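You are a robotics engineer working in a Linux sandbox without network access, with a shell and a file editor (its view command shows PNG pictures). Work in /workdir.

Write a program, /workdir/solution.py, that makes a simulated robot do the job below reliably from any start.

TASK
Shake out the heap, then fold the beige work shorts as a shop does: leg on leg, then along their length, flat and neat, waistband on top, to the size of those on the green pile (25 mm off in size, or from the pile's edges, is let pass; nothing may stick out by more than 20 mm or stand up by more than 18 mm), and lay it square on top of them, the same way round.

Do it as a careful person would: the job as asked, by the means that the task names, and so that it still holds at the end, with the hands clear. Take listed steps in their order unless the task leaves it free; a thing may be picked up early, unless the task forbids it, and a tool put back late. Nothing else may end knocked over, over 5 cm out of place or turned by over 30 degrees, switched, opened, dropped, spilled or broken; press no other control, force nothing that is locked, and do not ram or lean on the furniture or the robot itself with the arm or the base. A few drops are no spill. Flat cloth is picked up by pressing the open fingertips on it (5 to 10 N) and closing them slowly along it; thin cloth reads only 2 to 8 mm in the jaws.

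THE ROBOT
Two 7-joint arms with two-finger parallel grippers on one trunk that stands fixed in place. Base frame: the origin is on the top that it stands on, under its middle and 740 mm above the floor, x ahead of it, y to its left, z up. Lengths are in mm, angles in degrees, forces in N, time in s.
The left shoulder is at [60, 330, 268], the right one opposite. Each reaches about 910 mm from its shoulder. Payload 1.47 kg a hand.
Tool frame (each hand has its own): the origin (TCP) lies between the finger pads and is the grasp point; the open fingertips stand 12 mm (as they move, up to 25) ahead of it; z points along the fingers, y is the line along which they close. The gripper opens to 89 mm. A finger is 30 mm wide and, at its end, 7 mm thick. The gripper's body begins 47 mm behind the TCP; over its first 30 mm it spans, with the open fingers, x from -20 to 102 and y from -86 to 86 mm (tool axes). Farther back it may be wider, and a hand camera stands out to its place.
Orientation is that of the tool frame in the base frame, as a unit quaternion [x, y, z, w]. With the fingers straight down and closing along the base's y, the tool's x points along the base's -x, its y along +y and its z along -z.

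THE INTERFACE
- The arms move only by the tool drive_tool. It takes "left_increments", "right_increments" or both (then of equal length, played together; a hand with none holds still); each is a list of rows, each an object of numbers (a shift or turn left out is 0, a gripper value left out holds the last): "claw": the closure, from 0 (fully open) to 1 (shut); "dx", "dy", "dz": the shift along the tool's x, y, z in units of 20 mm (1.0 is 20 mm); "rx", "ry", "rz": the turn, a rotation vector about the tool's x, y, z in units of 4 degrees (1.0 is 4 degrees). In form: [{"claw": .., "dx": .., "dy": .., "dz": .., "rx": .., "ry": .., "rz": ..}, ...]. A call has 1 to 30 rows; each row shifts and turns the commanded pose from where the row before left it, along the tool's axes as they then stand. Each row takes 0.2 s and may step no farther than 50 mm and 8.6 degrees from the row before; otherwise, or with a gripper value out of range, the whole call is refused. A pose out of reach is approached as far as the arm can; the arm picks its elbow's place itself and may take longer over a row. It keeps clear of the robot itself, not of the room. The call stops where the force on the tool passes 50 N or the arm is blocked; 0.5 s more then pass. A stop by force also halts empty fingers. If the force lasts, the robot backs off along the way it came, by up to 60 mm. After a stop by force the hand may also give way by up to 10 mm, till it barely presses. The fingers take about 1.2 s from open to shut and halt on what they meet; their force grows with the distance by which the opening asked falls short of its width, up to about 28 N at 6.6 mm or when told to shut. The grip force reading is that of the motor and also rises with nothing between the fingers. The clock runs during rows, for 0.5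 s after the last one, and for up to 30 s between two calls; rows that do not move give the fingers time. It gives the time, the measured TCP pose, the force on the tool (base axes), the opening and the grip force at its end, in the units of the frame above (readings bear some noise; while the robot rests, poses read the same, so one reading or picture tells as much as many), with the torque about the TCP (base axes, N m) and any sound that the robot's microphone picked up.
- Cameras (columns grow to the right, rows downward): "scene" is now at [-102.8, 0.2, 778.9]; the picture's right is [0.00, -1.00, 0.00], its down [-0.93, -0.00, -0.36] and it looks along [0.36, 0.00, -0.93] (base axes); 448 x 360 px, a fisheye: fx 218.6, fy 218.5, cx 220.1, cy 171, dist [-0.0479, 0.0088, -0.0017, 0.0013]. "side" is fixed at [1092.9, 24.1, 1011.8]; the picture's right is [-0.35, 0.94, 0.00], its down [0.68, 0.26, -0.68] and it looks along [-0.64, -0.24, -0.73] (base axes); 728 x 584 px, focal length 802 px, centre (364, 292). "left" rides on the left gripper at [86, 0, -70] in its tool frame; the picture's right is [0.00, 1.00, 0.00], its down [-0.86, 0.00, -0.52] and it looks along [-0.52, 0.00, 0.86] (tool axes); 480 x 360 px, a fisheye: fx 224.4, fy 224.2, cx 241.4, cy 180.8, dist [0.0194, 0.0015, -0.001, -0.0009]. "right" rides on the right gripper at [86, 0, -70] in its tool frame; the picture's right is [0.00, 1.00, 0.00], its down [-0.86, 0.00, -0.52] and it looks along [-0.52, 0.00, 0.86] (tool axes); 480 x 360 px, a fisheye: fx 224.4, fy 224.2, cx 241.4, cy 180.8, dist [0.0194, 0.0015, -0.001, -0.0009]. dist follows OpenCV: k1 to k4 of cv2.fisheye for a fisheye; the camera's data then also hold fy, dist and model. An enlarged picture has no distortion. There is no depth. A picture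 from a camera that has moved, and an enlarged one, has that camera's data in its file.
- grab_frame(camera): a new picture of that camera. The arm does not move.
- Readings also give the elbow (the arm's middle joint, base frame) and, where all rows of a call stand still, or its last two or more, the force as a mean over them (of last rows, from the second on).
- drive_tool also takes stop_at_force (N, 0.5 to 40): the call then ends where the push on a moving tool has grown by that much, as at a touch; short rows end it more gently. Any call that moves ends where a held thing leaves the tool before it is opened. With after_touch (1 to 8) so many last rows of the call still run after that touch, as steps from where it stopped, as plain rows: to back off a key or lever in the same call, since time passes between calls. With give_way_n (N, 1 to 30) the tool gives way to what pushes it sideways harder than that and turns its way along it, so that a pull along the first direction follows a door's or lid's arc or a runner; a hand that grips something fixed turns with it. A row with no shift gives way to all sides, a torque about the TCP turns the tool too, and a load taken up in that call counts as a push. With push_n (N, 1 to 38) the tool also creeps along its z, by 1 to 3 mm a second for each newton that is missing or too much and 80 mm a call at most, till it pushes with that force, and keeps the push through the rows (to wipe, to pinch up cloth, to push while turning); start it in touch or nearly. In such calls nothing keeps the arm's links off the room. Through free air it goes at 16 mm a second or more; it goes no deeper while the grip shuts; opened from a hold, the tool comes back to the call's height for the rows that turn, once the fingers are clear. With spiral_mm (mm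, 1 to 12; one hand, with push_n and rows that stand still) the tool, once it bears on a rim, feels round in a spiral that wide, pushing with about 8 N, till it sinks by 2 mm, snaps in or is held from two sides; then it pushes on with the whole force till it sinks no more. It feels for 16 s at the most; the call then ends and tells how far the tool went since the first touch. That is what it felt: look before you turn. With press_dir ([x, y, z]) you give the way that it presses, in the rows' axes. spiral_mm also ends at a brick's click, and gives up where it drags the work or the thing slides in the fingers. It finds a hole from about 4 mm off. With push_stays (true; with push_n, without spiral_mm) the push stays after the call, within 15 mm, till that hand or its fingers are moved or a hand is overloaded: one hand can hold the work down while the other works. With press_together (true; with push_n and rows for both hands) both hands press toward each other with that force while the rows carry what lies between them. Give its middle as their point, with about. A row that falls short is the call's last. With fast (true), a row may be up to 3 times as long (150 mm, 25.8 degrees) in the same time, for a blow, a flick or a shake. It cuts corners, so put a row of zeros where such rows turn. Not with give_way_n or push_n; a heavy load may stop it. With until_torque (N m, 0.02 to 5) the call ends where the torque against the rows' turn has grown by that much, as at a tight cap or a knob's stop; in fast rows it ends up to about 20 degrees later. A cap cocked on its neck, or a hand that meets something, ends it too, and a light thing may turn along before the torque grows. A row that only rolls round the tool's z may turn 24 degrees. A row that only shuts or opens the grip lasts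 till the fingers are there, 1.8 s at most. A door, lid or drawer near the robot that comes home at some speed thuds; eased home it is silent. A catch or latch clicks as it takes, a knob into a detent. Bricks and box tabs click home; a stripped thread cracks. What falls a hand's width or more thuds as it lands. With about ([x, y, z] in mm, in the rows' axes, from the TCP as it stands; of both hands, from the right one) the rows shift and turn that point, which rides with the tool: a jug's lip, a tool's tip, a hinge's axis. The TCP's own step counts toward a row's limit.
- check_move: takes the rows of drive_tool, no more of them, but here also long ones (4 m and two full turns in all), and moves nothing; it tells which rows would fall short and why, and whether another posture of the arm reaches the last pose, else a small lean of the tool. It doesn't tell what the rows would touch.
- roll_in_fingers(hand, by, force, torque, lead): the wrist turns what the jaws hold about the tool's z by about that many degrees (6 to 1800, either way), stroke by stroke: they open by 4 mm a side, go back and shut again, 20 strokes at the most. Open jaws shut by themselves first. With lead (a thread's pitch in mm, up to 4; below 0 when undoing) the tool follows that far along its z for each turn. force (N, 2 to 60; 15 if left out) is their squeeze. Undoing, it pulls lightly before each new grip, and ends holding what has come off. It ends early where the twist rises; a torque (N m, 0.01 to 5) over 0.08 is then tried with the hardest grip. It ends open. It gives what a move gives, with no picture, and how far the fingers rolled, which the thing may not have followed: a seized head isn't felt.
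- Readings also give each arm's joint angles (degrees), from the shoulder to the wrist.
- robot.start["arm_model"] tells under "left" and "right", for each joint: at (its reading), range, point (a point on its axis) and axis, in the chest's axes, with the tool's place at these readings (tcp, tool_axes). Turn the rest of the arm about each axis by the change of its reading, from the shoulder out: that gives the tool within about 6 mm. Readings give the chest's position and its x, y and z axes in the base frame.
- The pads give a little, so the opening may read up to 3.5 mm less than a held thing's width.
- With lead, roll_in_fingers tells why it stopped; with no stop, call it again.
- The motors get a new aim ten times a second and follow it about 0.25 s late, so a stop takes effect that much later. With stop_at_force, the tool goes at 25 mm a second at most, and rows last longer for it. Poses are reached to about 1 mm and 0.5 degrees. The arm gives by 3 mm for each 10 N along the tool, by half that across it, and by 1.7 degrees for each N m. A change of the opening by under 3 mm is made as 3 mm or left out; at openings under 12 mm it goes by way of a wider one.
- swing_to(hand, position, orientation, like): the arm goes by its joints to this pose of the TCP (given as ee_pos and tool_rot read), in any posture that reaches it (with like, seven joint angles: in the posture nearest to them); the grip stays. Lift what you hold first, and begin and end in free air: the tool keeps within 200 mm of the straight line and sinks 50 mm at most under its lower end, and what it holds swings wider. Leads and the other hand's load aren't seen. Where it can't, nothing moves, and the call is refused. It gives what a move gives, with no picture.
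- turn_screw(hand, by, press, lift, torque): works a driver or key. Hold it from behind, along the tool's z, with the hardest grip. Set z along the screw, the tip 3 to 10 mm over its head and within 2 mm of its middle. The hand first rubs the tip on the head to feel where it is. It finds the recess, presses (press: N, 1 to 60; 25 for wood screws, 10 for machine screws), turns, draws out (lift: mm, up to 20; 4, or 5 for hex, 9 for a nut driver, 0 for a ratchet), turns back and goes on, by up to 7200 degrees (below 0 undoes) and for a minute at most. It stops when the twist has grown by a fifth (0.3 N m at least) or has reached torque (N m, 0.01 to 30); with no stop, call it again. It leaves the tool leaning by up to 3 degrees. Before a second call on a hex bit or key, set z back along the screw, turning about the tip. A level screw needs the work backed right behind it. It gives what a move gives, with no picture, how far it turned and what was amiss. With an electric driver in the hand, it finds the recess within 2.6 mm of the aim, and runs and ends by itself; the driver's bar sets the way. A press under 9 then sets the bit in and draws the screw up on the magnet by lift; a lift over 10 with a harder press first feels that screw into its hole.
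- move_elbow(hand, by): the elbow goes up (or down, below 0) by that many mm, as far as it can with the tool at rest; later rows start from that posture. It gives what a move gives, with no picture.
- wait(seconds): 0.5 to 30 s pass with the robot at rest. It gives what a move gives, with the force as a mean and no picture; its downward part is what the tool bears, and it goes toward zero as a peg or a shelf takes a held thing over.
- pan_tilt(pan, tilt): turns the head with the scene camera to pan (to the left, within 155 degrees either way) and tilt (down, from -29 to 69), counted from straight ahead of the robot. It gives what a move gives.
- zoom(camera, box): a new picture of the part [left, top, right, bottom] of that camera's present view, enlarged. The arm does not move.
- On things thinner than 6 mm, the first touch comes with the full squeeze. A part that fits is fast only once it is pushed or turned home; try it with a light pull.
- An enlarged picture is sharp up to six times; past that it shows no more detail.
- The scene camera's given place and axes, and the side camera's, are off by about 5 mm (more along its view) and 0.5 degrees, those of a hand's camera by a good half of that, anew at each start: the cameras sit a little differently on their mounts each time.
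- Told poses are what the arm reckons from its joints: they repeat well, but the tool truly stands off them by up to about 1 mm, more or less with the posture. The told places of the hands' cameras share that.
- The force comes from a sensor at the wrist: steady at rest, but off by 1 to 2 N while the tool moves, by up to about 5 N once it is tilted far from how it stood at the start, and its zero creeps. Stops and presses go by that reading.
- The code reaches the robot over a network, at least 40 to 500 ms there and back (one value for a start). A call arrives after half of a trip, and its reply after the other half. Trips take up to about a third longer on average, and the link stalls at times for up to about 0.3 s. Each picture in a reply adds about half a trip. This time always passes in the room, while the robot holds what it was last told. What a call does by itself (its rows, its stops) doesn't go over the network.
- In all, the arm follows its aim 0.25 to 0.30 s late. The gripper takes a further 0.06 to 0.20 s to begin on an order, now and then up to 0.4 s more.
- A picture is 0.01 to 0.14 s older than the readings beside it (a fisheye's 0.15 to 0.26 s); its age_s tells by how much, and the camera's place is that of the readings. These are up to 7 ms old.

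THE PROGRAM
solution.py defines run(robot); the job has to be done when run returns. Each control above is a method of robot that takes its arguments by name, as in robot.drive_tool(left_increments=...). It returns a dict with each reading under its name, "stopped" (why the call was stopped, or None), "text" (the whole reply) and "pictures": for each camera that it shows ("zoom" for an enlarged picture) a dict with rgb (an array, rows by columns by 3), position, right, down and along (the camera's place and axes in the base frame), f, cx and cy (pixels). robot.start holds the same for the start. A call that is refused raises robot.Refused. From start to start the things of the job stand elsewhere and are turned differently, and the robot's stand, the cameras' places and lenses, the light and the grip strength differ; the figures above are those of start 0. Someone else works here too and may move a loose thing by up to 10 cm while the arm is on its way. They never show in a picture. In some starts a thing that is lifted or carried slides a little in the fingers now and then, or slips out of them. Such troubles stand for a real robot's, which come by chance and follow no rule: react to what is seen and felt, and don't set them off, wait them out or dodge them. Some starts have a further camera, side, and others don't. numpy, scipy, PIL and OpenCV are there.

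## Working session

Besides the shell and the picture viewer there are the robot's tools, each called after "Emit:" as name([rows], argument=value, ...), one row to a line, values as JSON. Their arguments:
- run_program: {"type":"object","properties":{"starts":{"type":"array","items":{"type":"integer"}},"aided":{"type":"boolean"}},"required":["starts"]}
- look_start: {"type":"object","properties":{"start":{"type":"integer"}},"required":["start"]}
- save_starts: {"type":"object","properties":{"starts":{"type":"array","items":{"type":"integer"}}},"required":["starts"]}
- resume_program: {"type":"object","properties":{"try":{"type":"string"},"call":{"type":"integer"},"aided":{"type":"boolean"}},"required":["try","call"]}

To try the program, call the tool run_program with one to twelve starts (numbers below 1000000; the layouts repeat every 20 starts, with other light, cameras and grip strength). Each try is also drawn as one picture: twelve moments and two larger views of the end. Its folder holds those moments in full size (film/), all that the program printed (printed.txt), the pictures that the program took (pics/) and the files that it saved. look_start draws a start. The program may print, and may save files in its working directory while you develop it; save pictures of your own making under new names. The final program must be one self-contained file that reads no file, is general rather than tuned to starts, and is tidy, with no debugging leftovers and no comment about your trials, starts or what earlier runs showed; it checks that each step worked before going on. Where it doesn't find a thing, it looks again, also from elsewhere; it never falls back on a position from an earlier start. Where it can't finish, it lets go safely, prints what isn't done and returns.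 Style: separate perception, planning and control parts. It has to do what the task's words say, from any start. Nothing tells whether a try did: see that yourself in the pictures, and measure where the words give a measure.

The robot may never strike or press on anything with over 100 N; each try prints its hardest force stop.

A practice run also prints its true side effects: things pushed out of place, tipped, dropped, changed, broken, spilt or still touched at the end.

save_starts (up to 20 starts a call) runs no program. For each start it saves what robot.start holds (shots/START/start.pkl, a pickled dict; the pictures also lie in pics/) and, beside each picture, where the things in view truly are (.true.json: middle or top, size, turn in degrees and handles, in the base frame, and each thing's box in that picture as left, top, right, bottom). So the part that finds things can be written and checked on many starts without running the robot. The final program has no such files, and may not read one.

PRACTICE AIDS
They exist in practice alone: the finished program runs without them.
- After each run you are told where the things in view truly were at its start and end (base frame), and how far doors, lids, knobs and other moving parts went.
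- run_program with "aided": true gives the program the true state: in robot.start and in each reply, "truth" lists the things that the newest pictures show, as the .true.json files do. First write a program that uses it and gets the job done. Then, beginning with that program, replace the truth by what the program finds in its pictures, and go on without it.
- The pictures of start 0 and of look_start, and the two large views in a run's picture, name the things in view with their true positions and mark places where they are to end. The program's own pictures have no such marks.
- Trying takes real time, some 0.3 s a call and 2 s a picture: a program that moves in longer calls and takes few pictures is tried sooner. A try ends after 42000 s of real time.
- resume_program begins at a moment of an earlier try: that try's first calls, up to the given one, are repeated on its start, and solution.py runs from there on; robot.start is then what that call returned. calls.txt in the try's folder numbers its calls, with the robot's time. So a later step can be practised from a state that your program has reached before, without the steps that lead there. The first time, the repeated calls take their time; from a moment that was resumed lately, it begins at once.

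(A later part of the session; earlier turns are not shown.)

```bash
cd /workdir; wc -l dev/*.py; cat dev/d_job.py
```

```text
   227 dev/a_head.py
   344 dev/b_see.py
    69 dev/base0.py
    84 dev/base1.py
   166 dev/c_arms.py
    15 dev/cam.py
   140 dev/ctl.py
   503 dev/d_job.py
    16 dev/e.py
    57 dev/kin.py
    56 dev/mock.py
    13 dev/mont.py
    46 dev/see1.py
    12 dev/sh.py
     7 dev/t_guard.py
    12 dev/t_kin.py
    30 dev/v.py
    22 dev/x_cal.py
    21 dev/x_exp.py
    23 dev/x_f1.py
    22 dev/x_f2.py
    45 dev/x_flip.py
    24 dev/x_p.py
    24 dev/x_p2.py
    47 dev/z_debug.py
  2025 total


# ---------------------------------------------------------------- planning

PARK = {'left': pose((330, 470), 400, 0), 'right': pose((250, -335), 850, 0, (70, 0))}
LOOKOUTS = [(445, -100), (445, 100), (480, -200), (450, 350)]
SIDE = {'left': 1, 'right': -1}
TOUCH_Z, HOVER_Z = 40., 180.
Bite = namedtuple('Bite', 'opening inset sweep tilt thickness', defaults=(0., 0., 1.))
NIP, SCOOP, PLEAT, TUFT = Bite(32., 11.), Bite(32., 10., 10., 5.), Bite(36., 24.), Bite(36., 48.)
SECOND_BITES = {NIP: SCOOP, SCOOP: PLEAT, PLEAT: TUFT}
FOLD_GRIP, FOLD_DEPTH = 224., 34.
SHORT, ONWARD = 8., 6.
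VEER, AHEAD, MIDDLE = 13., 4., 122.
TENSION = 6.


def natural_yaw(hand, xy):
    return bearing(np.asarray(xy) - BASE[hand])


def viewpoint(place):
    """Where a hand's camera has this place in the middle of its picture."""
    return pose(np.asarray(place) - [110, 0], 490, 0, (15, 0))


class Grip:
    """A hand's pinch of a spot on the outline, with the jaws closing along the way into the cloth."""

    def __init__(self, hand, spot, bite=NIP, facing=None, level=0.):
        self.hand, self.spot, self.bite, self.level = hand, spot, bite, level
        natural = natural_yaw(hand, spot.tip)
        self.yaw = near_angle(near_angle(bearing(spot.inward) + 90, natural if facing is None else facing, 180), natural)

    @property
    def xy(self):
        return self.spot.tip + self.bite.inset * self.spot.inward

    def above(self, z):
        lean = self.bite.tilt * self.spot.inward
        return reach(self.hand, self.xy - (z - 28) * np.radians(lean), z + self.level, self.yaw, lean)

    def approach(self):
        """From where the hand looks at the spot, clear of the other arm's shoulder, down to the cloth."""
        away = self.xy - BASE[other(self.hand)]
        aside = unit(away) * max(0, 250 - np.linalg.norm(away))
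        return [self.above(HOVER_Z) + np.r_[aside, 0, 0, 0, 0], self.above(85), self.above(TOUCH_Z)]


def fetching_path(grip, heap):
    """Drags a corner out of the heap to where the other hand gets at it well."""
    goal = np.array([300, -20 + 50 * SIDE[grip.hand]])
    yaw = grip.yaw + near_angle(bearing(heap - goal) - bearing(grip.spot.inward), 0)
    return [grip.above(80), reach(grip.hand, goal - 30 * unit(goal - grip.xy), 80, yaw), reach(grip.hand, goal, TOUCH_Z, yaw)]


def trail_path(hand, start, edge, pile):
    """Up till the shorts hang from this hand, and down along the table with the waistband turned across the way."""
    far, left = min(edge - 120, 520), pile.frame.origin[1]
    first, last = np.array({'left': ((far, -270), (290, min(left - 60, 210))), 'right': ((far, left - 100), (380, -345))}[hand])
    high = np.array([420, -80])
    yaw = near_angle(bearing(last - first) + 90 * SIDE[hand], natural_yaw(hand, high))
    return [reach(hand, (start[:2] + high) / 2, max(400, start[2]), start[3]),
            reach(hand, high, 720, yaw, (25, -25 * SIDE[hand])), reach(hand, first, 700, yaw),
            *[reach(hand, first + share * (last - first), z, yaw) for share, z in ((.3, 500), (.65, 260), (1, 45))]]


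def far_end_merit(corner, holder, scene):
    """How much a corner of the trailed shorts looks like the far end, or a far fold, of the waistband that this hand holds."""
    offset, stitches = corner.tip - holder[:2], min(corner.stitches, 30)
    distance, unexpected = np.linalg.norm(offset), offset @ scene.band_side(holder) < 20
    astray = 2 * max(0, 190 - distance) + max(0, distance - 350) / 4
    return stitches / 2 + min(distance - 250, 60) / 10 - max(0, corner.angle - 108) / 3 - (35 - stitches) * unexpected - astray


class Spread:
    """Waypoints (ahead, height, aside) of both hands on the waistband. Both cameras face away from the anchor's side."""

    def __init__(self, edge, pile, anchor):
        self.edge, self.anchor, self.middle = edge, anchor, min(-15, pile.frame.origin[1] - 305)
        waist_x = max(edge - 475, 60 + np.sqrt(max(0, 210 ** 2 - (158 + self.middle) ** 2)))
        self.hang = [(420, 560, 0)]
        self.shake = [(490, 500, 0), (410, 570, 0)] * 2 + self.hang
        self.draw = [(edge + 60, 520, 0), (edge + 50, 90, 0), (400, 60, 0), (waist_x, 42, 0)]
        self.preview = self.ways(self.hang + self.shake[:1] + self.draw + [(waist_x + 10, 110, 0)], WAIST - 20)

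    def sweep(self, span):
        """Draws the shorts onto the table aslant, so that the waistband's loose end trails out beyond the other hand."""
        last = {'left': 175 - span / 2, 'right': span / 2 - 250 - self.middle}[self.anchor]
        first = last - 190 * SIDE[self.anchor]
        return [(self.edge + 60, 520, first), (self.edge + 30, 200, first), (self.edge - 20, 90, .7 * first + .3 * last),
                (305, 42, last)]

    def ways(self, points, span):
        return {hand: [reach(hand, (x, self.middle + aside + side * span / 2), z, side * (-110 if hand == self.anchor else 70))
                       for x, z, aside in points] for hand, side in SIDE.items()}


def turning_path(grip, frame, gap):
    """Over the frame's middle line, as a page is turned; the cloth below the hand begins `gap` off that line."""
    along, across = frame.local(grip.xy)
    turn = near_angle(-2 * (bearing(grip.spot.inward) - frame.angle - 90), 0)
    width = -across - gap
    stations = [(-.55, .58), (0, .9), (0, .88), (.55, .52), (.85, .2), (1, 0)]
    path = []
    for i, (out, up) in enumerate(stations, 1):
        place = frame.place(along + ONWARD * i / 6, out * width + (-gap if i < 3 else gap - SHORT))
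        path.append(reach(grip.hand, place, TOUCH_Z + up * (width - 15), grip.yaw + turn * i / 6))
    return path


def cross_fold_grips(lay, halved):
    """Grips on both edges of the halved shorts; the left one reaches round the edges of both legs."""
    edges = {hand: lay.frame.edge_spot(halved.rim, FOLD_GRIP, side) for hand, side in SIDE.items()}
    lower_leg = lay.frame.edge_spot(lay.scene.rim, FOLD_GRIP, 1)
    opening = np.clip((lower_leg.tip - edges['left'].tip) @ lower_leg.inward, 0, 25) + FOLD_DEPTH + 7
    both_legs = Bite(opening, inset=opening / 2 - 7, sweep=opening / 2 - 2, tilt=10., thickness=3.3)
    return [Grip('right', edges['right'], SCOOP), Grip('left', edges['left'], both_legs)]


def carrying_lean(hand, pile):
    """The hands lean apart while they carry the halved shorts."""
    return {'left': -25, 'right': 6}[hand] * pile.frame.axes[1]


def lifting_path(grip, frame, pile):
    place = frame.place(FOLD_GRIP + 10, frame.local(grip.xy)[1] - grip.bite.sweep * SIDE[grip.hand])
    return [reach(grip.hand, place, z, frame.angle, carrying_lean(grip.hand, pile) * share) for z, share in ((100, .5), (350, 1))]


def laying_path(hand, pile, span):
    """The hanging legs touch the pile first and are drawn onto it; the waist's part comes down on top of them."""
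    stations = [(40, 1, 345), (40, 1, 270), (60, 1, 225), (FOLD_GRIP - 30, .1, 100), (FOLD_GRIP + AHEAD, 0, 72)]
    return [reach(hand, pile.frame.place(along, MIDDLE + VEER * share + SIDE[hand] * span / 2), z, pile.frame.angle,
                  carrying_lean(hand, pile)) for along, share, z in stations]


def patting_rows(frame, packet):
    """Rows of pats with the left fingertips over the top layer, to and fro, from the fold to the waistband."""
    near, right, far, _ = packet.extent
    rows = []
    for i, along in enumerate(np.linspace(far - 12, near + 22, 9)):
        width = np.interp(along, (near, far - 50), (160, 245))
        places = [frame.place(along, right + across) for across in np.linspace(22, width, 6 if i < 3 else 5 if i < 6 else 4)]
        heights = (64, *[23 if i < 4 else 27] * 3, 64)
        rows.append([reach('left', xy, PILE_TOP + z, frame.angle) for xy in places[::(-1) ** i] for z in heights])
    return rows


# ---------------------------------------------------------------- the job

class Job:
    def __init__(self, robot):
        self.robot, self.arms = robot, Arms(robot)
        self.pile = self.edge = None
        self.anchor = None      # the hand that holds what is taken for an end of the waistband
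        self.reached = 0        # how much of the waistband has been between the hands with that hold
        self.hold = None        # where the shorts were last held as they were laid down
        self.ends = {}          # where the hands have just left ends of the waistband
        self.tried = []         # places that were no good since the shorts last moved

    # Looking

    def park(self, hand):
        if hand not in self.arms.holding and np.linalg.norm(self.arms.pose(hand) - PARK[hand]) > 10:
            self.arms.begin(hand, [PARK[hand]])

    def enlarge(self, hand, box):
        return self.robot.zoom(camera=hand, box=box)['pictures']['zoom']

    def look(self, hand, places, kind):
        """Looks down on these places in turn, till what is sought is in sight. Gives it and the wide picture."""
        self.park(other(hand))
        for place in places:
            self.arms.begin(hand, [viewpoint(place)])
            self.arms.jaws({hand: 80})
            wide = self.robot.grab_frame(camera=hand)['pictures'][hand]
            try:
                return kind([wide] + [self.enlarge(hand, box) for box in tiles(wide, kind([wide]).points)]), wide
            except Setback as setback:
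                missing = setback
        raise missing

    def survey(self):
        hand = 'left' if 'right' in self.arms.holding else 'right'
        held = [self.arms.tip(holder) for holder in self.arms.holding]
        scene, wide = self.look(hand, LOOKOUTS, partial(Scene, hands=held))
        self.edge = self.edge or scene.edge
        if self.anchor:
            turn = scene.band_turn(self.arms.pose(self.anchor))
            if all(np.linalg.norm(corner.tip - turn.tip) > 30 for corner in scene.corners):
                scene.corners.append(turn)
        scene.corners = [corner for corner in scene.corners if corner.tip[0] < self.edge - 5
                         and all(np.linalg.norm(corner.tip - xy) > 150 for xy in held)]
        for corner in scene.corners:
            corner.examine(self.enlarge(hand, box_round(wide, corner.tip + 30 * corner.inward, 65)))
        note(self, scene, 'survey')
        return scene

    def find_pile(self, green):
        places = ([green.mean(0)] if len(green) else []) + [(450, 450), (450, 200)]
        self.pile, _ = self.look('left', places, Pile)
        log('pile', self.pile.frame.origin, self.pile.frame.angle, self.pile.extent)

    def look_at_packet(self):
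        packet, _ = self.look('left', [self.pile.points.mean(0), *LOOKOUTS], partial(Packet, self.pile))
        note(self, packet, 'packet')
        log('errors near right far left strayed', packet.errors, packet.misfit)
        return packet

    def confirm(self, grip):
        """Looks at the spot from straight above, and moves the grip to where the spot is now."""
        wide, spot = self.robot.grab_frame(camera=grip.hand)['pictures'][grip.hand], grip.spot
        scene = Scene([wide, self.enlarge(grip.hand, box_round(wide, spot.tip, 70))], 10 + grip.level, near=spot.tip)
        alike = [corner.tip for corner in scene.corners if isinstance(spot, Corner) and corner.inward @ spot.inward > .7]
        for places, most in ((alike, 25), (scene.rim, 20)):
            place = min(places, key=lambda xy: np.linalg.norm(xy - spot.tip), default=np.inf)
            if np.linalg.norm(place - spot.tip) < most:
                log('confirm', grip.hand, spot.tip, place - spot.tip, most)
                spot.tip = place
                return
        raise Setback('the shorts are not where they were')

    # Taking hold and letting go

    def take(self, grips, later):
        """Takes these grips, in postures that suit the waypoints that follow; a pinch that gets too little is tried again."""
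        arms, ways = self.arms, {grip.hand: grip.approach() + later[grip.hand] for grip in grips}
        if len(grips) == 2:
            arms.begin_both(ways)
        else:
            self.park(other(grips[0].hand))
            arms.begin(grips[0].hand, ways[grips[0].hand])
        for last in (False, False, True):
            arms.jaws({grip.hand: 70 for grip in grips})
            for grip in grips:
                self.confirm(grip)
            arms.pinch(grips)
            grips = [grip for grip in grips if grip.hand not in arms.holding
                     or not last and arms.read(grip.hand, 'width') < grip.bite.thickness]
            if not grips:
                return
            log('MISS', [(grip.hand, grip.bite, arms.read(grip.hand, 'width')) for grip in grips])
            arms.release([grip.hand for grip in grips])
            for grip in grips:
                grip.bite = SECOND_BITES.get(grip.bite, grip.bite)
            arms.move({grip.hand: grip.approach()[:1] for grip in grips})
        raise Setback('the cloth does not come up between the fingers')

    def let_go(self, hands=HANDS, z=SWING_Z):
        if self.anchor in hands:
            self.anchor = None
        self.arms.release(hands)
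        self.arms.rise(hands, z)
        self.arms.stretched = set()

    def stretch(self, direction, force):
        """Moves the left hand away from the right one till the cloth between them is taut. Gives their distance."""
        self.arms.move({'left': [self.arms.pose('left') + np.r_[200 * direction, 0, 0, 0, 0]]}, step=10, stop_at_force=force)
        return self.arms.span()

    def recover(self, keep=True):
        """After a setback one hand at most keeps its hold; if it has lifted the shorts, it draws them out on the table."""
        arms = self.arms
        with suppress(Setback):
            arms.check_hold()
        if self.anchor not in arms.holding:
            self.anchor = None
        lifted = arms.holding - set(arms.below(HANDS, 100))
        holders = ([self.anchor] if self.anchor else sorted(lifted, reverse=True))[:keep]
        if busy := (arms.holding | set(arms.below(HANDS, HOVER_Z + 40))) - set(holders):
            self.let_go(sorted(busy))
        arms.stretched = set()
        for hand in lifted & set(holders):
            self.trail(hand)

    # Shaking out

    def trail(self, hand):
        """Lifts and shakes the shorts with one hand and lays them down behind it. It holds on to an end of the waistband."""
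        arms, ways = self.arms, trail_path(hand, self.arms.pose(hand), self.edge, self.pile)
        self.tried, self.ends, self.reached, self.hold = [ways[-1][:2]], {}, 0, ways[-1][:2]
        log('trail', hand)
        self.park(other(hand))
        arms.move({hand: ways[:1]})
        arms.make_room(hand, ways[1:], 25)
        arms.move({hand: ways[1:2]})
        trouble(self, 'hang', hand)  # debug
        arms.move({hand: [ways[1] - [0, 0, 70, 0, 0, 0], ways[1]] * 2}, step=100, fast=True)
        arms.move({hand: ways[2:3]})
        arms.call('wait', seconds=.5)
        arms.move({hand: ways[3:]}, room=10)
        if hand != self.anchor:
            self.let_go([hand])

    def take_and_trail(self, grip, is_end=False):
        self.take([grip], {grip.hand: trail_path(grip.hand, grip.above(TOUCH_Z), self.edge, self.pile)})
        self.anchor = grip.hand if is_end else None
        self.trail(grip.hand)

    def is_fresh(self, xy):
        """Whether these places are off the pile and have not been tried."""
        return np.all([self.pile.beyond(xy) > 15] + [np.linalg.norm(xy - place, axis=-1) > 45 for place in self.tried], 0)

    def ease(self, grip):
        """How well a hand gets at its grip, with the other hand parked. Fingers that lean out of the cloth pinch badly."""
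        parked = self.arms.chains[other(grip.hand)].best_posture([PARK[other(grip.hand)]])[0]
        room, lean = self.arms.foresee(grip.hand, grip.approach(), parked)[1], grip.above(TOUCH_Z)[4:]
        return min(room, 35) - np.linalg.norm(lean) - 6 * max(0, -lean @ grip.spot.inward)

    def likely_ends(self, scene):
        """The corners that may be ends of the waistband, the likeliest first. What hung lowest is an end if it has stitches."""
        corners = sorted(scene.corners, key=Corner.merit, reverse=True)
        left = [scene.corner_at(place) for place in self.ends.values() if corners]
        if self.hold is None:
            return left + corners
        lowest = [corner for corner in corners if corner.stitches >= 10 and np.linalg.norm(corner.tip - self.hold) > 420]
        lowest.sort(key=lambda corner: corner.stitches + np.linalg.norm(corner.tip - self.hold) / 4, reverse=True)
        return left + lowest + [corner for corner in corners if corner.is_sure()]

    def take_one_end(self, scene):
        """Takes a likely end of the waistband, with the camera facing along the band, or fetches it for the hand of that side."""
        for corner in self.likely_ends(scene):
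            if self.is_fresh(corner.tip):
                self.tried.append(corner.tip)
                own, helper = Grip(corner.hand(), corner, NIP, bearing(corner.band)), Grip(other(corner.hand()), corner)
                log('first', own.hand, own.xy, own.yaw, bearing(corner.inward), 'ease', self.ease(own), self.ease(helper))
                if self.ease(own) > 15:
                    return self.take_and_trail(own, is_end=True)
                if self.ease(helper) > -10:
                    return self.fetch(helper, scene)
        self.hang_by_far_tip(scene)

    def fetch(self, grip, scene):
        ways = {grip.hand: fetching_path(grip, scene.points.mean(0))}
        self.take([grip], ways)
        self.arms.move(ways, step=30)
        self.tried, self.ends = [], {grip.hand: self.arms.tip(grip.hand)}
        self.let_go([grip.hand])

    def hang_by_far_tip(self, scene):
        """Trails the shorts by the place farthest from the last hold. From a hem, an end of the waistband hangs lowest."""
        distances = np.linalg.norm(scene.rim - (BASE['right'] if self.hold is None else self.hold), axis=1)
        for _ in range(8):
            tip = Corner(scene.rim, np.argmax(distances * self.is_fresh(scene.rim) * (scene.rim[:, 0] < self.edge - 15)))
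            self.tried.append(tip.tip)
            grip = max((Grip(hand, tip, PLEAT) for hand in HANDS[::1 if tip.tip[1] > -80 else -1]), key=self.ease)
            log('far tip', grip.hand, grip.xy, self.ease(grip))
            if self.ease(grip) > 0:
                return self.take_and_trail(grip)
        self.tried = []
        self.pull_out(scene, (350, 0), 0)

    def pull_out(self, scene, near, level):
        """Takes the shorts by a tuft well inside their outline, and trails them over the table."""
        hand = 'left' if scene.points[:, 1].mean() > 0 else 'right'
        log('pull_out', hand)
        self.take_and_trail(Grip(hand, scene.thick_spot(near), TUFT, level=level))

    def take_other_end(self, scene):
        """Takes the waistband as far from the held end as the trailed shorts show it, and spreads them."""
        hand, holder = other(self.anchor), self.arms.pose(self.anchor)
        merit = partial(far_end_merit, holder=holder, scene=scene)
        corner = max((corner for corner in scene.corners if self.is_fresh(corner.tip)), key=merit, default=None)
        log('far ends', np.array([merit(corner) for corner in scene.corners]))
        if corner is None or merit(corner) < -8:
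            self.tried.append(holder[:2])
            self.let_go([self.anchor])
            return self.take_one_end(scene)
        self.tried.append(corner.tip)
        grip, spread = Grip(hand, corner, NIP, bearing(corner.tip - holder[:2])), Spread(self.edge, self.pile, self.anchor)
        log('second', grip.hand, grip.xy, grip.yaw, np.linalg.norm(corner.tip - holder[:2]))
        self.take([grip], {hand: [grip.above(200), *spread.preview[hand]]})
        self.spread(spread)

    def spread(self, spread):
        """Stretches the waistband, shakes, and draws the shorts onto the table. With part of the band, the end is held on to."""
        arms = self.arms
        arms.move({hand: [reach(hand, arms.tip(hand), 200, arms.pose(hand)[3])] for hand in HANDS})
        arms.move(spread.ways(spread.hang, np.clip(arms.span() - 10, 190, 320)))
        for hand in HANDS:
            arms.make_room(hand, spread.preview[hand], 15)
        span = min(self.stretch(heading(90), TENSION) - 3, WAIST + 20)
        partly = self.reached + 40 < span < WAIST - 53
        log('span', span, 'partly' * int(partly))
        arms.move(spread.ways(spread.hang, span - 10))
        trouble(self, 'spread')  # debug
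        arms.move(spread.ways(spread.shake, span - 10), step=120, fast=True)
        arms.move(spread.ways(spread.sweep(span) if partly else spread.draw, span), step=35)
        self.tried, self.reached, self.hold = [], span, (arms.tip('left') + arms.tip('right')) / 2
        self.ends = {} if partly else {hand: arms.tip(hand) for hand in HANDS}
        self.let_go([other(self.anchor)] if partly else HANDS)

    def shake_out(self):
        """One step toward shorts that lie flat. Gives their lay once they do."""
        scene = self.survey()
        if self.pile is None:
            self.find_pile(GRID[largest(scene.colours['green'])])
        if self.anchor:
            return self.take_other_end(scene)
        if np.mean(self.pile.beyond(scene.points) < 0) > .25:
            return self.pull_out(self.look_at_packet(), self.pile.frame.place(0, 150), PILE_TOP + 15)
        if len(self.ends) == 2 and scene.corners:
            lay = Lay(scene, self.ends)
            if lay.is_flat():
                return lay
            if not lay.is_wide():
                self.tried += [corner.tip for corner in lay.corners.values()]
        return self.take_one_end(scene)

    # Folding

    def fold_leg_on_leg(self, lay):
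        """Turns the right half over onto the left one. Gives the halved shorts as they then lie."""
        frame = lay.frame
        along = min(420, frame.local(np.array([self.edge - 30, frame.origin[1] - 270]))[0])
        grips = [Grip('right', frame.edge_spot(lay.scene.rim, along, -1)), Grip('left', lay.corners['right'])]
        ways = {grip.hand: turning_path(grip, frame, {'left': 0, 'right': 25}[grip.hand]) for grip in grips}
        log('F1')
        self.arms.stretched, self.ends = {'right'}, {}
        self.take(grips, ways)
        trouble(self, 'F1', ways=ways)  # debug
        self.arms.move(ways, step=30)
        self.let_go()
        self.find_pile(self.pile.points)
        halved, _ = self.look('right', [frame.place(210, 150), *LOOKOUTS], partial(Scene, level=18))
        note(self, halved, 'half')
        if lay.halving_error(halved) > 35:
            raise Setback('the legs do not lie on each other')
        return halved

    def fold_onto_pile(self, lay, halved):
        """Lifts the halved shorts by both ends of the second fold and draws the two hanging parts onto the pile."""
        arms, pile, grips = self.arms, self.pile, cross_fold_grips(lay, halved)
        lift = {grip.hand: lifting_path(grip, lay.frame, pile) for grip in grips}
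        log('F2', [grip.spot.tip for grip in grips])
        arms.stretched = {'right'}
        self.take(grips, {hand: lift[hand] + laying_path(hand, pile, 200) for hand in HANDS})
        arms.move(lift, step=30)
        span = self.stretch(lay.frame.axes[1], 2.5) - 4
        log('span', span)
        ways = {hand: laying_path(hand, pile, span) for hand in HANDS}
        arms.move({hand: way[:1] for hand, way in ways.items()}, step=30)
        trouble(self, 'F2')  # debug
        arms.move({hand: way[1:] for hand, way in ways.items()}, step=25)
        self.let_go(z=220)

    def pat_flat(self, packet):
        rows = patting_rows(self.pile.frame, packet)
        self.arms.begin('left', [rows[0][0] + [0, 0, 100, 0, 0, 0], rows[0][-2], rows[-1][1]])
        self.arms.jaws({'left': 20})
        for row in rows:
            self.arms.move({'left': row[:1]})
            for first in range(0, len(row), 15):
                try:
                    self.arms.move({'left': row[first:first + 15]})
                except Setback:
                    log('HARD PAT')
                    self.arms.rise(['left'])
            if row is rows[2] or row is rows[5]: peek(self)  # debug
        self.arms.rise(['left'], 220)

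    def checked_packet(self, most):
        packet = self.look_at_packet()
        if packet.misfit > most:
            raise Setback(f'the folded shorts are {packet.misfit:.0f} mm off the edges or the size of the pile')
        return packet

    def fold(self, lay):
        self.fold_onto_pile(lay, self.fold_leg_on_leg(lay))
        self.pat_flat(self.checked_packet(28))
        self.checked_packet(23)

    def work(self, steps=30):
        """Gives what went wrong last, or None once the job is done. A place where a grip failed gets a second try."""
        failure, setbacks = 'the shorts do not come to lie flat', 0
        for _ in range(steps):
            try:
                if setbacks:
                    self.recover(keep=setbacks < 3)
                if lay := self.shake_out():
                    return self.fold(lay)
                setbacks = 0
            except Setback as setback:
                log('SETBACK', setback)
                failure, setbacks = str(setback), setbacks + 1
                if setbacks == 1:
                    self.tried = self.tried[:-1]
        return failure

    def clear_away(self):
        self.anchor = None
        for step in (self.recover, partial(self.recover, keep=False), *(partial(self.park, hand) for hand in HANDS)):
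            with suppress(Setback):
                step()


def run(robot):
    job = Job(robot)
    failure = job.work()
    job.clear_away()
    if failure:
        print(f'Not done: the shorts do not lie folded on the pile; {failure}.')
```

```bash
cd /workdir; cat dev/a_head.py; cat dev/z_debug.py; cat dev/x_exp.py; cat dev/mk.sh
```

```text
from collections import namedtuple
from contextlib import suppress
from functools import partial

import cv2
import numpy as np
from scipy import ndimage as ndi
from scipy.spatial.distance import cdist
from scipy.spatial.transform import Rotation as Rot

HANDS = ('left', 'right')
BASE = {'left': np.array([60., 330.]), 'right': np.array([60., -330.])}
WALL_Y = -480.
FINGERTIP = 25.
MOST_TWIST = 157.
HAND_OUTLINE = np.array([[0, 86, -60], [0, -86, -60], [115, 25, -70], [115, -25, -70]])
RADII = (50, 8)
SWIVELS = {'left': range(-32, 33, 8), 'right': range(-8, 57, 8), 'stretched': range(-32, 33, 8)}
SEEDS = {'left': [11, -25, 0, 115, 0, 90, 0], 'right': [-60, -40, 55, 110, 32, 96, 0], 'stretched': [30, 15, 0, 80, 0, 90, 0]}


class Setback(Exception):
    """A step did not go as it should."""


class Refusal(Setback):
    """The robot would not begin a step."""


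def other(hand):
    return HANDS[hand == 'left']


def unit(v):
    v = np.asarray(v, float)
    return v / (np.linalg.norm(v, axis=-1, keepdims=True) + 1e-9)


def heading(deg):
    return np.array([np.cos(np.radians(deg)), np.sin(np.radians(deg))])


def bearing(v):
    return np.degrees(np.arctan2(v[1], v[0]))


def left_of(v):
    return np.stack([-v[..., 1], v[..., 0]], -1)


def near_angle(angle, to, period=360.):
    return to + (angle - to + period / 2) % period - period / 2


def pose(xy, z, yaw, lean=(0., 0.)):
    """A hand pose. yaw: where its camera side faces; lean: where the fingers point, in degrees off the plumb line."""
    return np.array([xy[0], xy[1], z, yaw, lean[0], lean[1]], float)


def overhang(lean):
    """From the TCP to the shut fingertips, as seen from above."""
    return FINGERTIP * np.sin(np.radians(np.linalg.norm(lean))) * unit(lean)


def reach(hand, xy, z, yaw, lean=(0., 0.)):
    """The pose with the fingertips over xy, leaning to or from the shoulder as much more as the arm needs to get there."""
    out = np.asarray(xy, float) - BASE[hand]
    given = np.dot(lean, unit(out))
    extra = np.array(sorted(np.arange(-45., 91 - given), key=abs))
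    sin, cos = np.sin(np.radians(given + extra)), np.cos(np.radians(given + extra))
    wrist = np.hypot(np.linalg.norm(out) - (247 + FINGERTIP) * sin - 76 * cos, z - 268 + 247 * cos - 76 * sin)
    strain = np.maximum(0, np.maximum(wrist - 612, 200 - wrist))
    lean = lean + extra[np.argmin(strain)] * unit(out)
    return pose(xy - overhang(lean), z, np.clip(yaw, bearing(out) - MOST_TWIST, bearing(out) + MOST_TWIST), lean)


def rotation(p):
    upright = Rot.from_euler('ZY', [p[3] + 180, 180], degrees=True)
    return Rot.from_rotvec([p[5], -p[4], 0], degrees=True) * upright


def pose_of(position, quaternion, yaw_near):
    turn = Rot.from_quat(quaternion)
    finger = turn.apply([0, 0, 1])
    lean = unit(finger[:2]) * np.degrees(np.arccos(np.clip(-finger[2], -1, 1)))
    side = (Rot.from_rotvec([-lean[1], lean[0], 0], degrees=True) * turn).apply([1, 0, 0])
    return pose(position, position[2], near_angle(bearing(side), yaw_near), lean)


def sample(ways, step, turn):
    """Cuts the hands' waypoints into equally many short steps."""
    paths = {hand: [] for hand in ways}
    for i in range(1, len(next(iter(ways.values())))):
        legs = {hand: way[i] - way[i - 1] for hand, way in ways.items()}
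        n = max(max(np.linalg.norm(d[:3]) / step, (abs(d[3]) + np.linalg.norm(d[4:])) / turn) for d in legs.values())
        n = max(1, int(np.ceil(n)))
        for hand, d in legs.items():
            paths[hand] += [ways[hand][i - 1] + d * k / n for k in range(1, n + 1)]
    return paths


def gap(body, other_body):
    """How far (about mm) two arms are apart."""
    return min(cdist(own, theirs).min() - own_radius - their_radius
               for own, own_radius in zip(body, RADII) for theirs, their_radius in zip(other_body, RADII))


def off_dead_point(q):
    """How far (0 to 1) a posture is from that in which the shoulder cannot move the elbow every way."""
    return np.hypot(np.sin(np.radians(q[1])), np.cos(np.radians(q[2])))


class Chain:
    """One arm's kinematics, to foresee where its elbow goes along a path."""

    def __init__(self, hand, start):
        model, chest = start['arm_model'][hand], np.array(start['chest position'])
        self.hand = hand
        self.points, self.axes = np.array(model['point']) + chest, unit(model['axis'])
        self.zero, self.range = np.array(model['at']), np.array(model['range'])
        self.tcp, self.tool = np.array(model['tcp']) + chest, np.array(model['tool_axes']).T

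    def forward(self, q):
        turns = Rot.from_rotvec(self.axes * np.radians(q - self.zero)[:, None]).as_matrix()
        frame, shift, points, axes = np.eye(3), np.zeros(3), [], []
        for point, axis, turn in zip(self.points, self.axes, turns):
            points.append(frame @ point + shift)
            axes.append(frame @ axis)
            shift, frame = shift + frame @ (point - turn @ point), frame @ turn
        return frame @ self.tcp + shift, frame @ self.tool, np.array(points), np.array(axes)

    def yaw_guess(self, q):
        """The hand's yaw, counted on past half a turn as the last joint is."""
        tcp, tool, _, _ = self.forward(np.r_[q[:6], 0])
        untwisted = pose_of(tcp, Rot.from_matrix(tool).as_quat(), bearing(tcp[:2] - BASE[self.hand]))
        return untwisted[3] + (q[6] if self.hand == 'left' else -q[6])

    def solve(self, q, target, rounds=3, swivel=None):
        """Least joint motion to the target, if asked with the elbow swung that far left. Gives the joints and the miss."""
        goal = rotation(target).as_matrix()
        for _ in range(rounds):
            tcp, tool, points, axes = self.forward(q)
            error = np.r_[(target[:3] - tcp) / 300, Rot.from_matrix(goal @ tool.T).as_rotvec()]
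            jac = np.vstack([np.cross(axes, tcp - points).T / 300, axes.T])
            if swivel is not None:
                line = unit(points[5] - points[1])
                left = unit(np.cross([0, 0, 1], line))
                normal = heading(-swivel) @ [left, np.cross(line, left)]
                error = np.r_[error, normal @ (points[1] - points[3]) / 600]
                jac = np.vstack([jac, np.r_[np.cross(axes[:3], points[3] - points[:3]) @ normal / 600, np.zeros(4)]])
            step = np.degrees(jac.T @ np.linalg.solve(jac @ jac.T + 1e-4 * np.eye(len(jac)), error))
            q = np.clip(q + step * min(1, 20 / (np.abs(step).max() + 1e-9)), *self.range.T)
        return q, 300 * np.linalg.norm(error[:6])

    def body(self, q):
        """Points along the arm's links, from the elbow's housing on, and round its hand."""
        tcp, tool, points, axes = self.forward(q)
        elbow, wrist = points[3], points[5]
        links = [np.linspace(elbow - 70 * axes[3], points[4], 5), np.linspace(elbow, points[4], 5), points[6],
                 np.linspace(points[1], elbow, 4), np.linspace(wrist, tcp - 110 * tool[:, 2], 3), points[1] + 125 * axes[1]]
        return np.vstack(links), tcp + HAND_OUTLINE @ tool.T

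    def room(self, q):
        """How far (about mm) this posture is from the wall, the head's pole, the joints' ends and the shoulder's dead point."""
        links, hand = self.body(q)
        ends = np.minimum(q - self.range[:, 0], self.range[:, 1] - q).min()
        wall, pole = min(links[:, 1].min() - 45, hand[:, 1].min() - 10) - WALL_Y, np.hypot(*links[:11, :2].T).min() - 70
        return min(wall, pole, 16 + 120 * off_dead_point(q), links[5, 2] - 200, 8 * (ends - 3), 5 * (q[3] - 25), 5 * (q[5] + 30))

    def follow(self, q, path):
        """The postures that the arm will take along the path, and the least room among them."""
        postures, least = [q], self.room(q)
        for target in path:
            q, miss = self.solve(q, target)
            if miss > 2:
                q, miss = self.solve(q, target, 8)
            postures.append(q)
            least = min(least, self.room(q), 100 - 20 * miss)
        return postures, least

    def postures(self, target, seed):
        """Elbow-up postures that reach the target, with the elbow at different places."""
        q = np.array(SEEDS[seed], float)
        tcp, tool, _, _ = self.forward(q)
        first = pose_of(tcp, Rot.from_matrix(tool).as_quat(), 0)
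        twist = np.clip(first[3] - target[3], -170, 170)
        q[6] += twist if self.hand == 'right' else -twist
        first[3] -= twist
        swivels = SWIVELS[seed]
        for between in np.linspace(first, target, 12):
            q, _ = self.solve(q, between, 3, np.median(swivels) if seed == 'right' else None)
        return [self.solve(self.solve(q, target, 10, swivel)[0], target)[0] for swivel in swivels]

    def best_posture(self, ways, now=None, stretched=False, other_body=None):
        """The posture to begin these waypoints in, and the least room along them."""
        path = sample({self.hand: np.array([ways[0], *ways])}, 60, 15)[self.hand]
        postures, options = self.postures(ways[0], 'stretched' if stretched else self.hand), []
        if now is not None and np.linalg.norm(self.forward(now)[0] - ways[0][:3]) < 30:
            postures += [self.solve(now + [roll, 0, -roll, 0, 0, 0, 0], ways[0], 10)[0] for roll in (-40, -25, -12, 12, 25, 40)]
        for q in postures:
            room, effort = self.follow(q, path)[1], 0
            if other_body is not None:
                room = min(room, gap(self.body(q), other_body) - 20)
            if now is not None:
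                room = min(room, min(self.room(k) for k in np.linspace(now, q, 8)[1:]) + 25 + 2 * max(0, -self.room(now)))
                effort = np.abs(q - now)[:3].max()
            options.append((min(room, 60) - .05 * abs(q[4]) - .08 * effort, room, q))
        _, room, q = max(options, key=lambda option: option[0])
        return q, room


def best_pair(chains, ways, stretched):
    """The postures for both arms to begin their waypoints in, so that they keep clear of each other too."""
    paths = sample({hand: np.array(way) for hand, way in ways.items()}, 70, 20)
    options = {hand: [] for hand in HANDS}
    for hand, chain in chains.items():
        for q in chain.postures(ways[hand][0], 'stretched' if hand in stretched else hand):
            postures, room = chain.follow(q, paths[hand])
            options[hand].append((q, room, [chain.body(k) for k in postures]))
    pairs = []
    for left, left_room, left_bodies in options['left']:
        for right, right_room, right_bodies in options['right']:
            rooms = np.minimum([left_room, right_room, min(map(gap, left_bodies, right_bodies)) - 35], 70)
            pairs.append((rooms.min() + .2 * rooms.sum() - .05 * abs(left[4]), {'left': left, 'right': right}, rooms))
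    best = max(pairs, key=lambda pair: pair[0])
    log('pair_room', best[2], best[1])
    return best[1]


import time, pickle, os
T0=time.time(); LOG=open('log.txt','w'); np.set_printoptions(precision=1,suppress=True,linewidth=250)
START=int(os.getcwd().split('start')[-1]) if 'start' in os.getcwd() else 0
BUDGET=[650]
def log(*a): print(*a,file=LOG,flush=True)
class Out(BaseException): pass
_call=Arms.call
def call(self,name,**k):
    try: st=_call(self,name,**k)
    except Refusal as e: log('REFUSED',name,k.get('hand'),np.round(k.get('position',0)),np.round(k.get('like',0)),e); raise
    log('t=%.1f r=%.0f %s'%(self.state['clock'],time.time()-T0,name[:5]),*['%s%s F%s w%.1f g%.0f m%.0f'%(h[0].upper(),np.round(self.pose(h)).astype(int).tolist(),self.read(h,'contact_force'),self.read(h,'width'),self.read(h,'grasp_force'),self.chains[h].room(self.read(h,'joint angles'))) for h in HANDS],(st or '')[:100],'|',*[self.read(h,'joint angles').round().astype(int).tolist() for h in HANDS],'gap %.0f'%gap(*[self.chains[h].body(self.read(h,'joint angles')) for h in HANDS]))
    return st
Arms.call=call
def truth(rep,name='beige'):
    t=[t for t in rep.get('truth',[]) or [] if name in t['name']]
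    return max(t,key=lambda k:k['centre'][2]) if t else None
LAST={}
def _enlarge(self,hand,box):
    rep=self.robot.zoom(camera=hand,box=box)
    for n in ('beige','green'):
        if truth(rep,n): LAST[n]=truth(rep,n)
    return rep['pictures']['zoom']
Job.enlarge=_enlarge
def brief(t):
    if t: log('   own',np.array(t['own_corners']).astype(int).tolist(),'neck',t['neck'],'open',t['lies_open'],'top',t['top_z'],'corners',np.array(t['corners']).astype(int).tolist())
    return t
NS=[0]
def keep(view,info=None):
    NS[0]+=1; cv2.imwrite('view%02d.png'%NS[0],np.clip(view,0,255).astype(np.uint8)[::-1,::-1,::-1]); pickle.dump(info,open('view%02d.pkl'%NS[0],'wb'))
def note(job,sc,tag):
    t=LAST.pop('beige',None); p=job.pile
    keep(sc.view,dict(t=t,V=tag,edge=job.edge,green=LAST.get('green'),pile=p and p.rim,frame=p and (p.frame.origin,p.frame.angle),corners=[dict(c.__dict__) for c in sc.corners]))
    def lab(c):
        if not t: return ''
        d=np.linalg.norm(np.array(t['own_corners'])[:,:2]-c.tip,axis=1); return 'hhAB'[d.argmin()] if d.min()<26 else '-'
    log('VIEW',NS[0],tag,'t=%.0f'%job.arms.state['clock'],*(['%s%s w%.0f a%.0f'%(lab(c),c.tip.round().astype(int),c.stitches,c.angle) for c in sc.corners] if tag=='survey' else [])); brief(t)
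    if tag=='survey' and job.arms.state['clock']>BUDGET[0]: raise Out()
def peek(job,box=None):
    brief(truth(job.robot.zoom(camera='scene',box=box) if box else job.robot.grab_frame(camera='left')))
_run=run
def run(robot):
    if 'arm_model' not in robot.start: robot.start['arm_model']=pickle.load(open('/workdir/shots/3/start.pkl','rb'))['arm_model']
    vary()
    try: _run(robot)
    except Out: log('OUT OF BUDGET')
PLAN={}
def vary():
    LR=['left','right']*3
    PLAN.update({60:{'again':LR},64:{'again':LR[1:]},71:{'again':LR},67:{'spread':'right','again':LR[1:]},65:{'hang':1,'again':LR},68:{'hang':1,'again':LR},
      70:{'hang':1,'again':LR},62:{'hang':1,'again':LR},66:{'F1':'right'},73:{'F2':'left'}}.get(START,{}))
    BUDGET[0]=450
    log('VARY',PLAN)
def trouble(job,stage,hand=None,ways=None):
    if stage not in PLAN: return
    who=PLAN.pop(stage); hand=hand or who; a=job.arms
    if ways: a.move({h:w[:2] for h,w in ways.items()},step=30)
    log('DROP',stage,hand); a.jaws({hand:25}); a.call('wait',seconds=.5); a.jaws({hand:0}); a.check_hold()
_shake=Job.shake_out
def shake_out(job):
    lay=_shake(job)
    if lay: log('FLAT t=%.0f'%job.arms.state['clock'])
    if lay and PLAN.get('again'):
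        if job.arms.state['clock']>BUDGET[0]-110: raise Out()
        h=PLAN['again'].pop(0); log('AGAIN',h); job.ends={h:job.ends[h]}; return job.take_one_end(lay.scene)
    return lay
Job.shake_out=shake_out
#!/bin/bash
cd /workdir/dev; cat a_head.py b_see.py c_arms.py d_job.py z_debug.py ${1:-x_exp.py} > ../solution.py; python3 -m pyflakes ../solution.py 2>/dev/null | head; python3 -c "import ast;ast.parse(open('../solution.py').read())"
```

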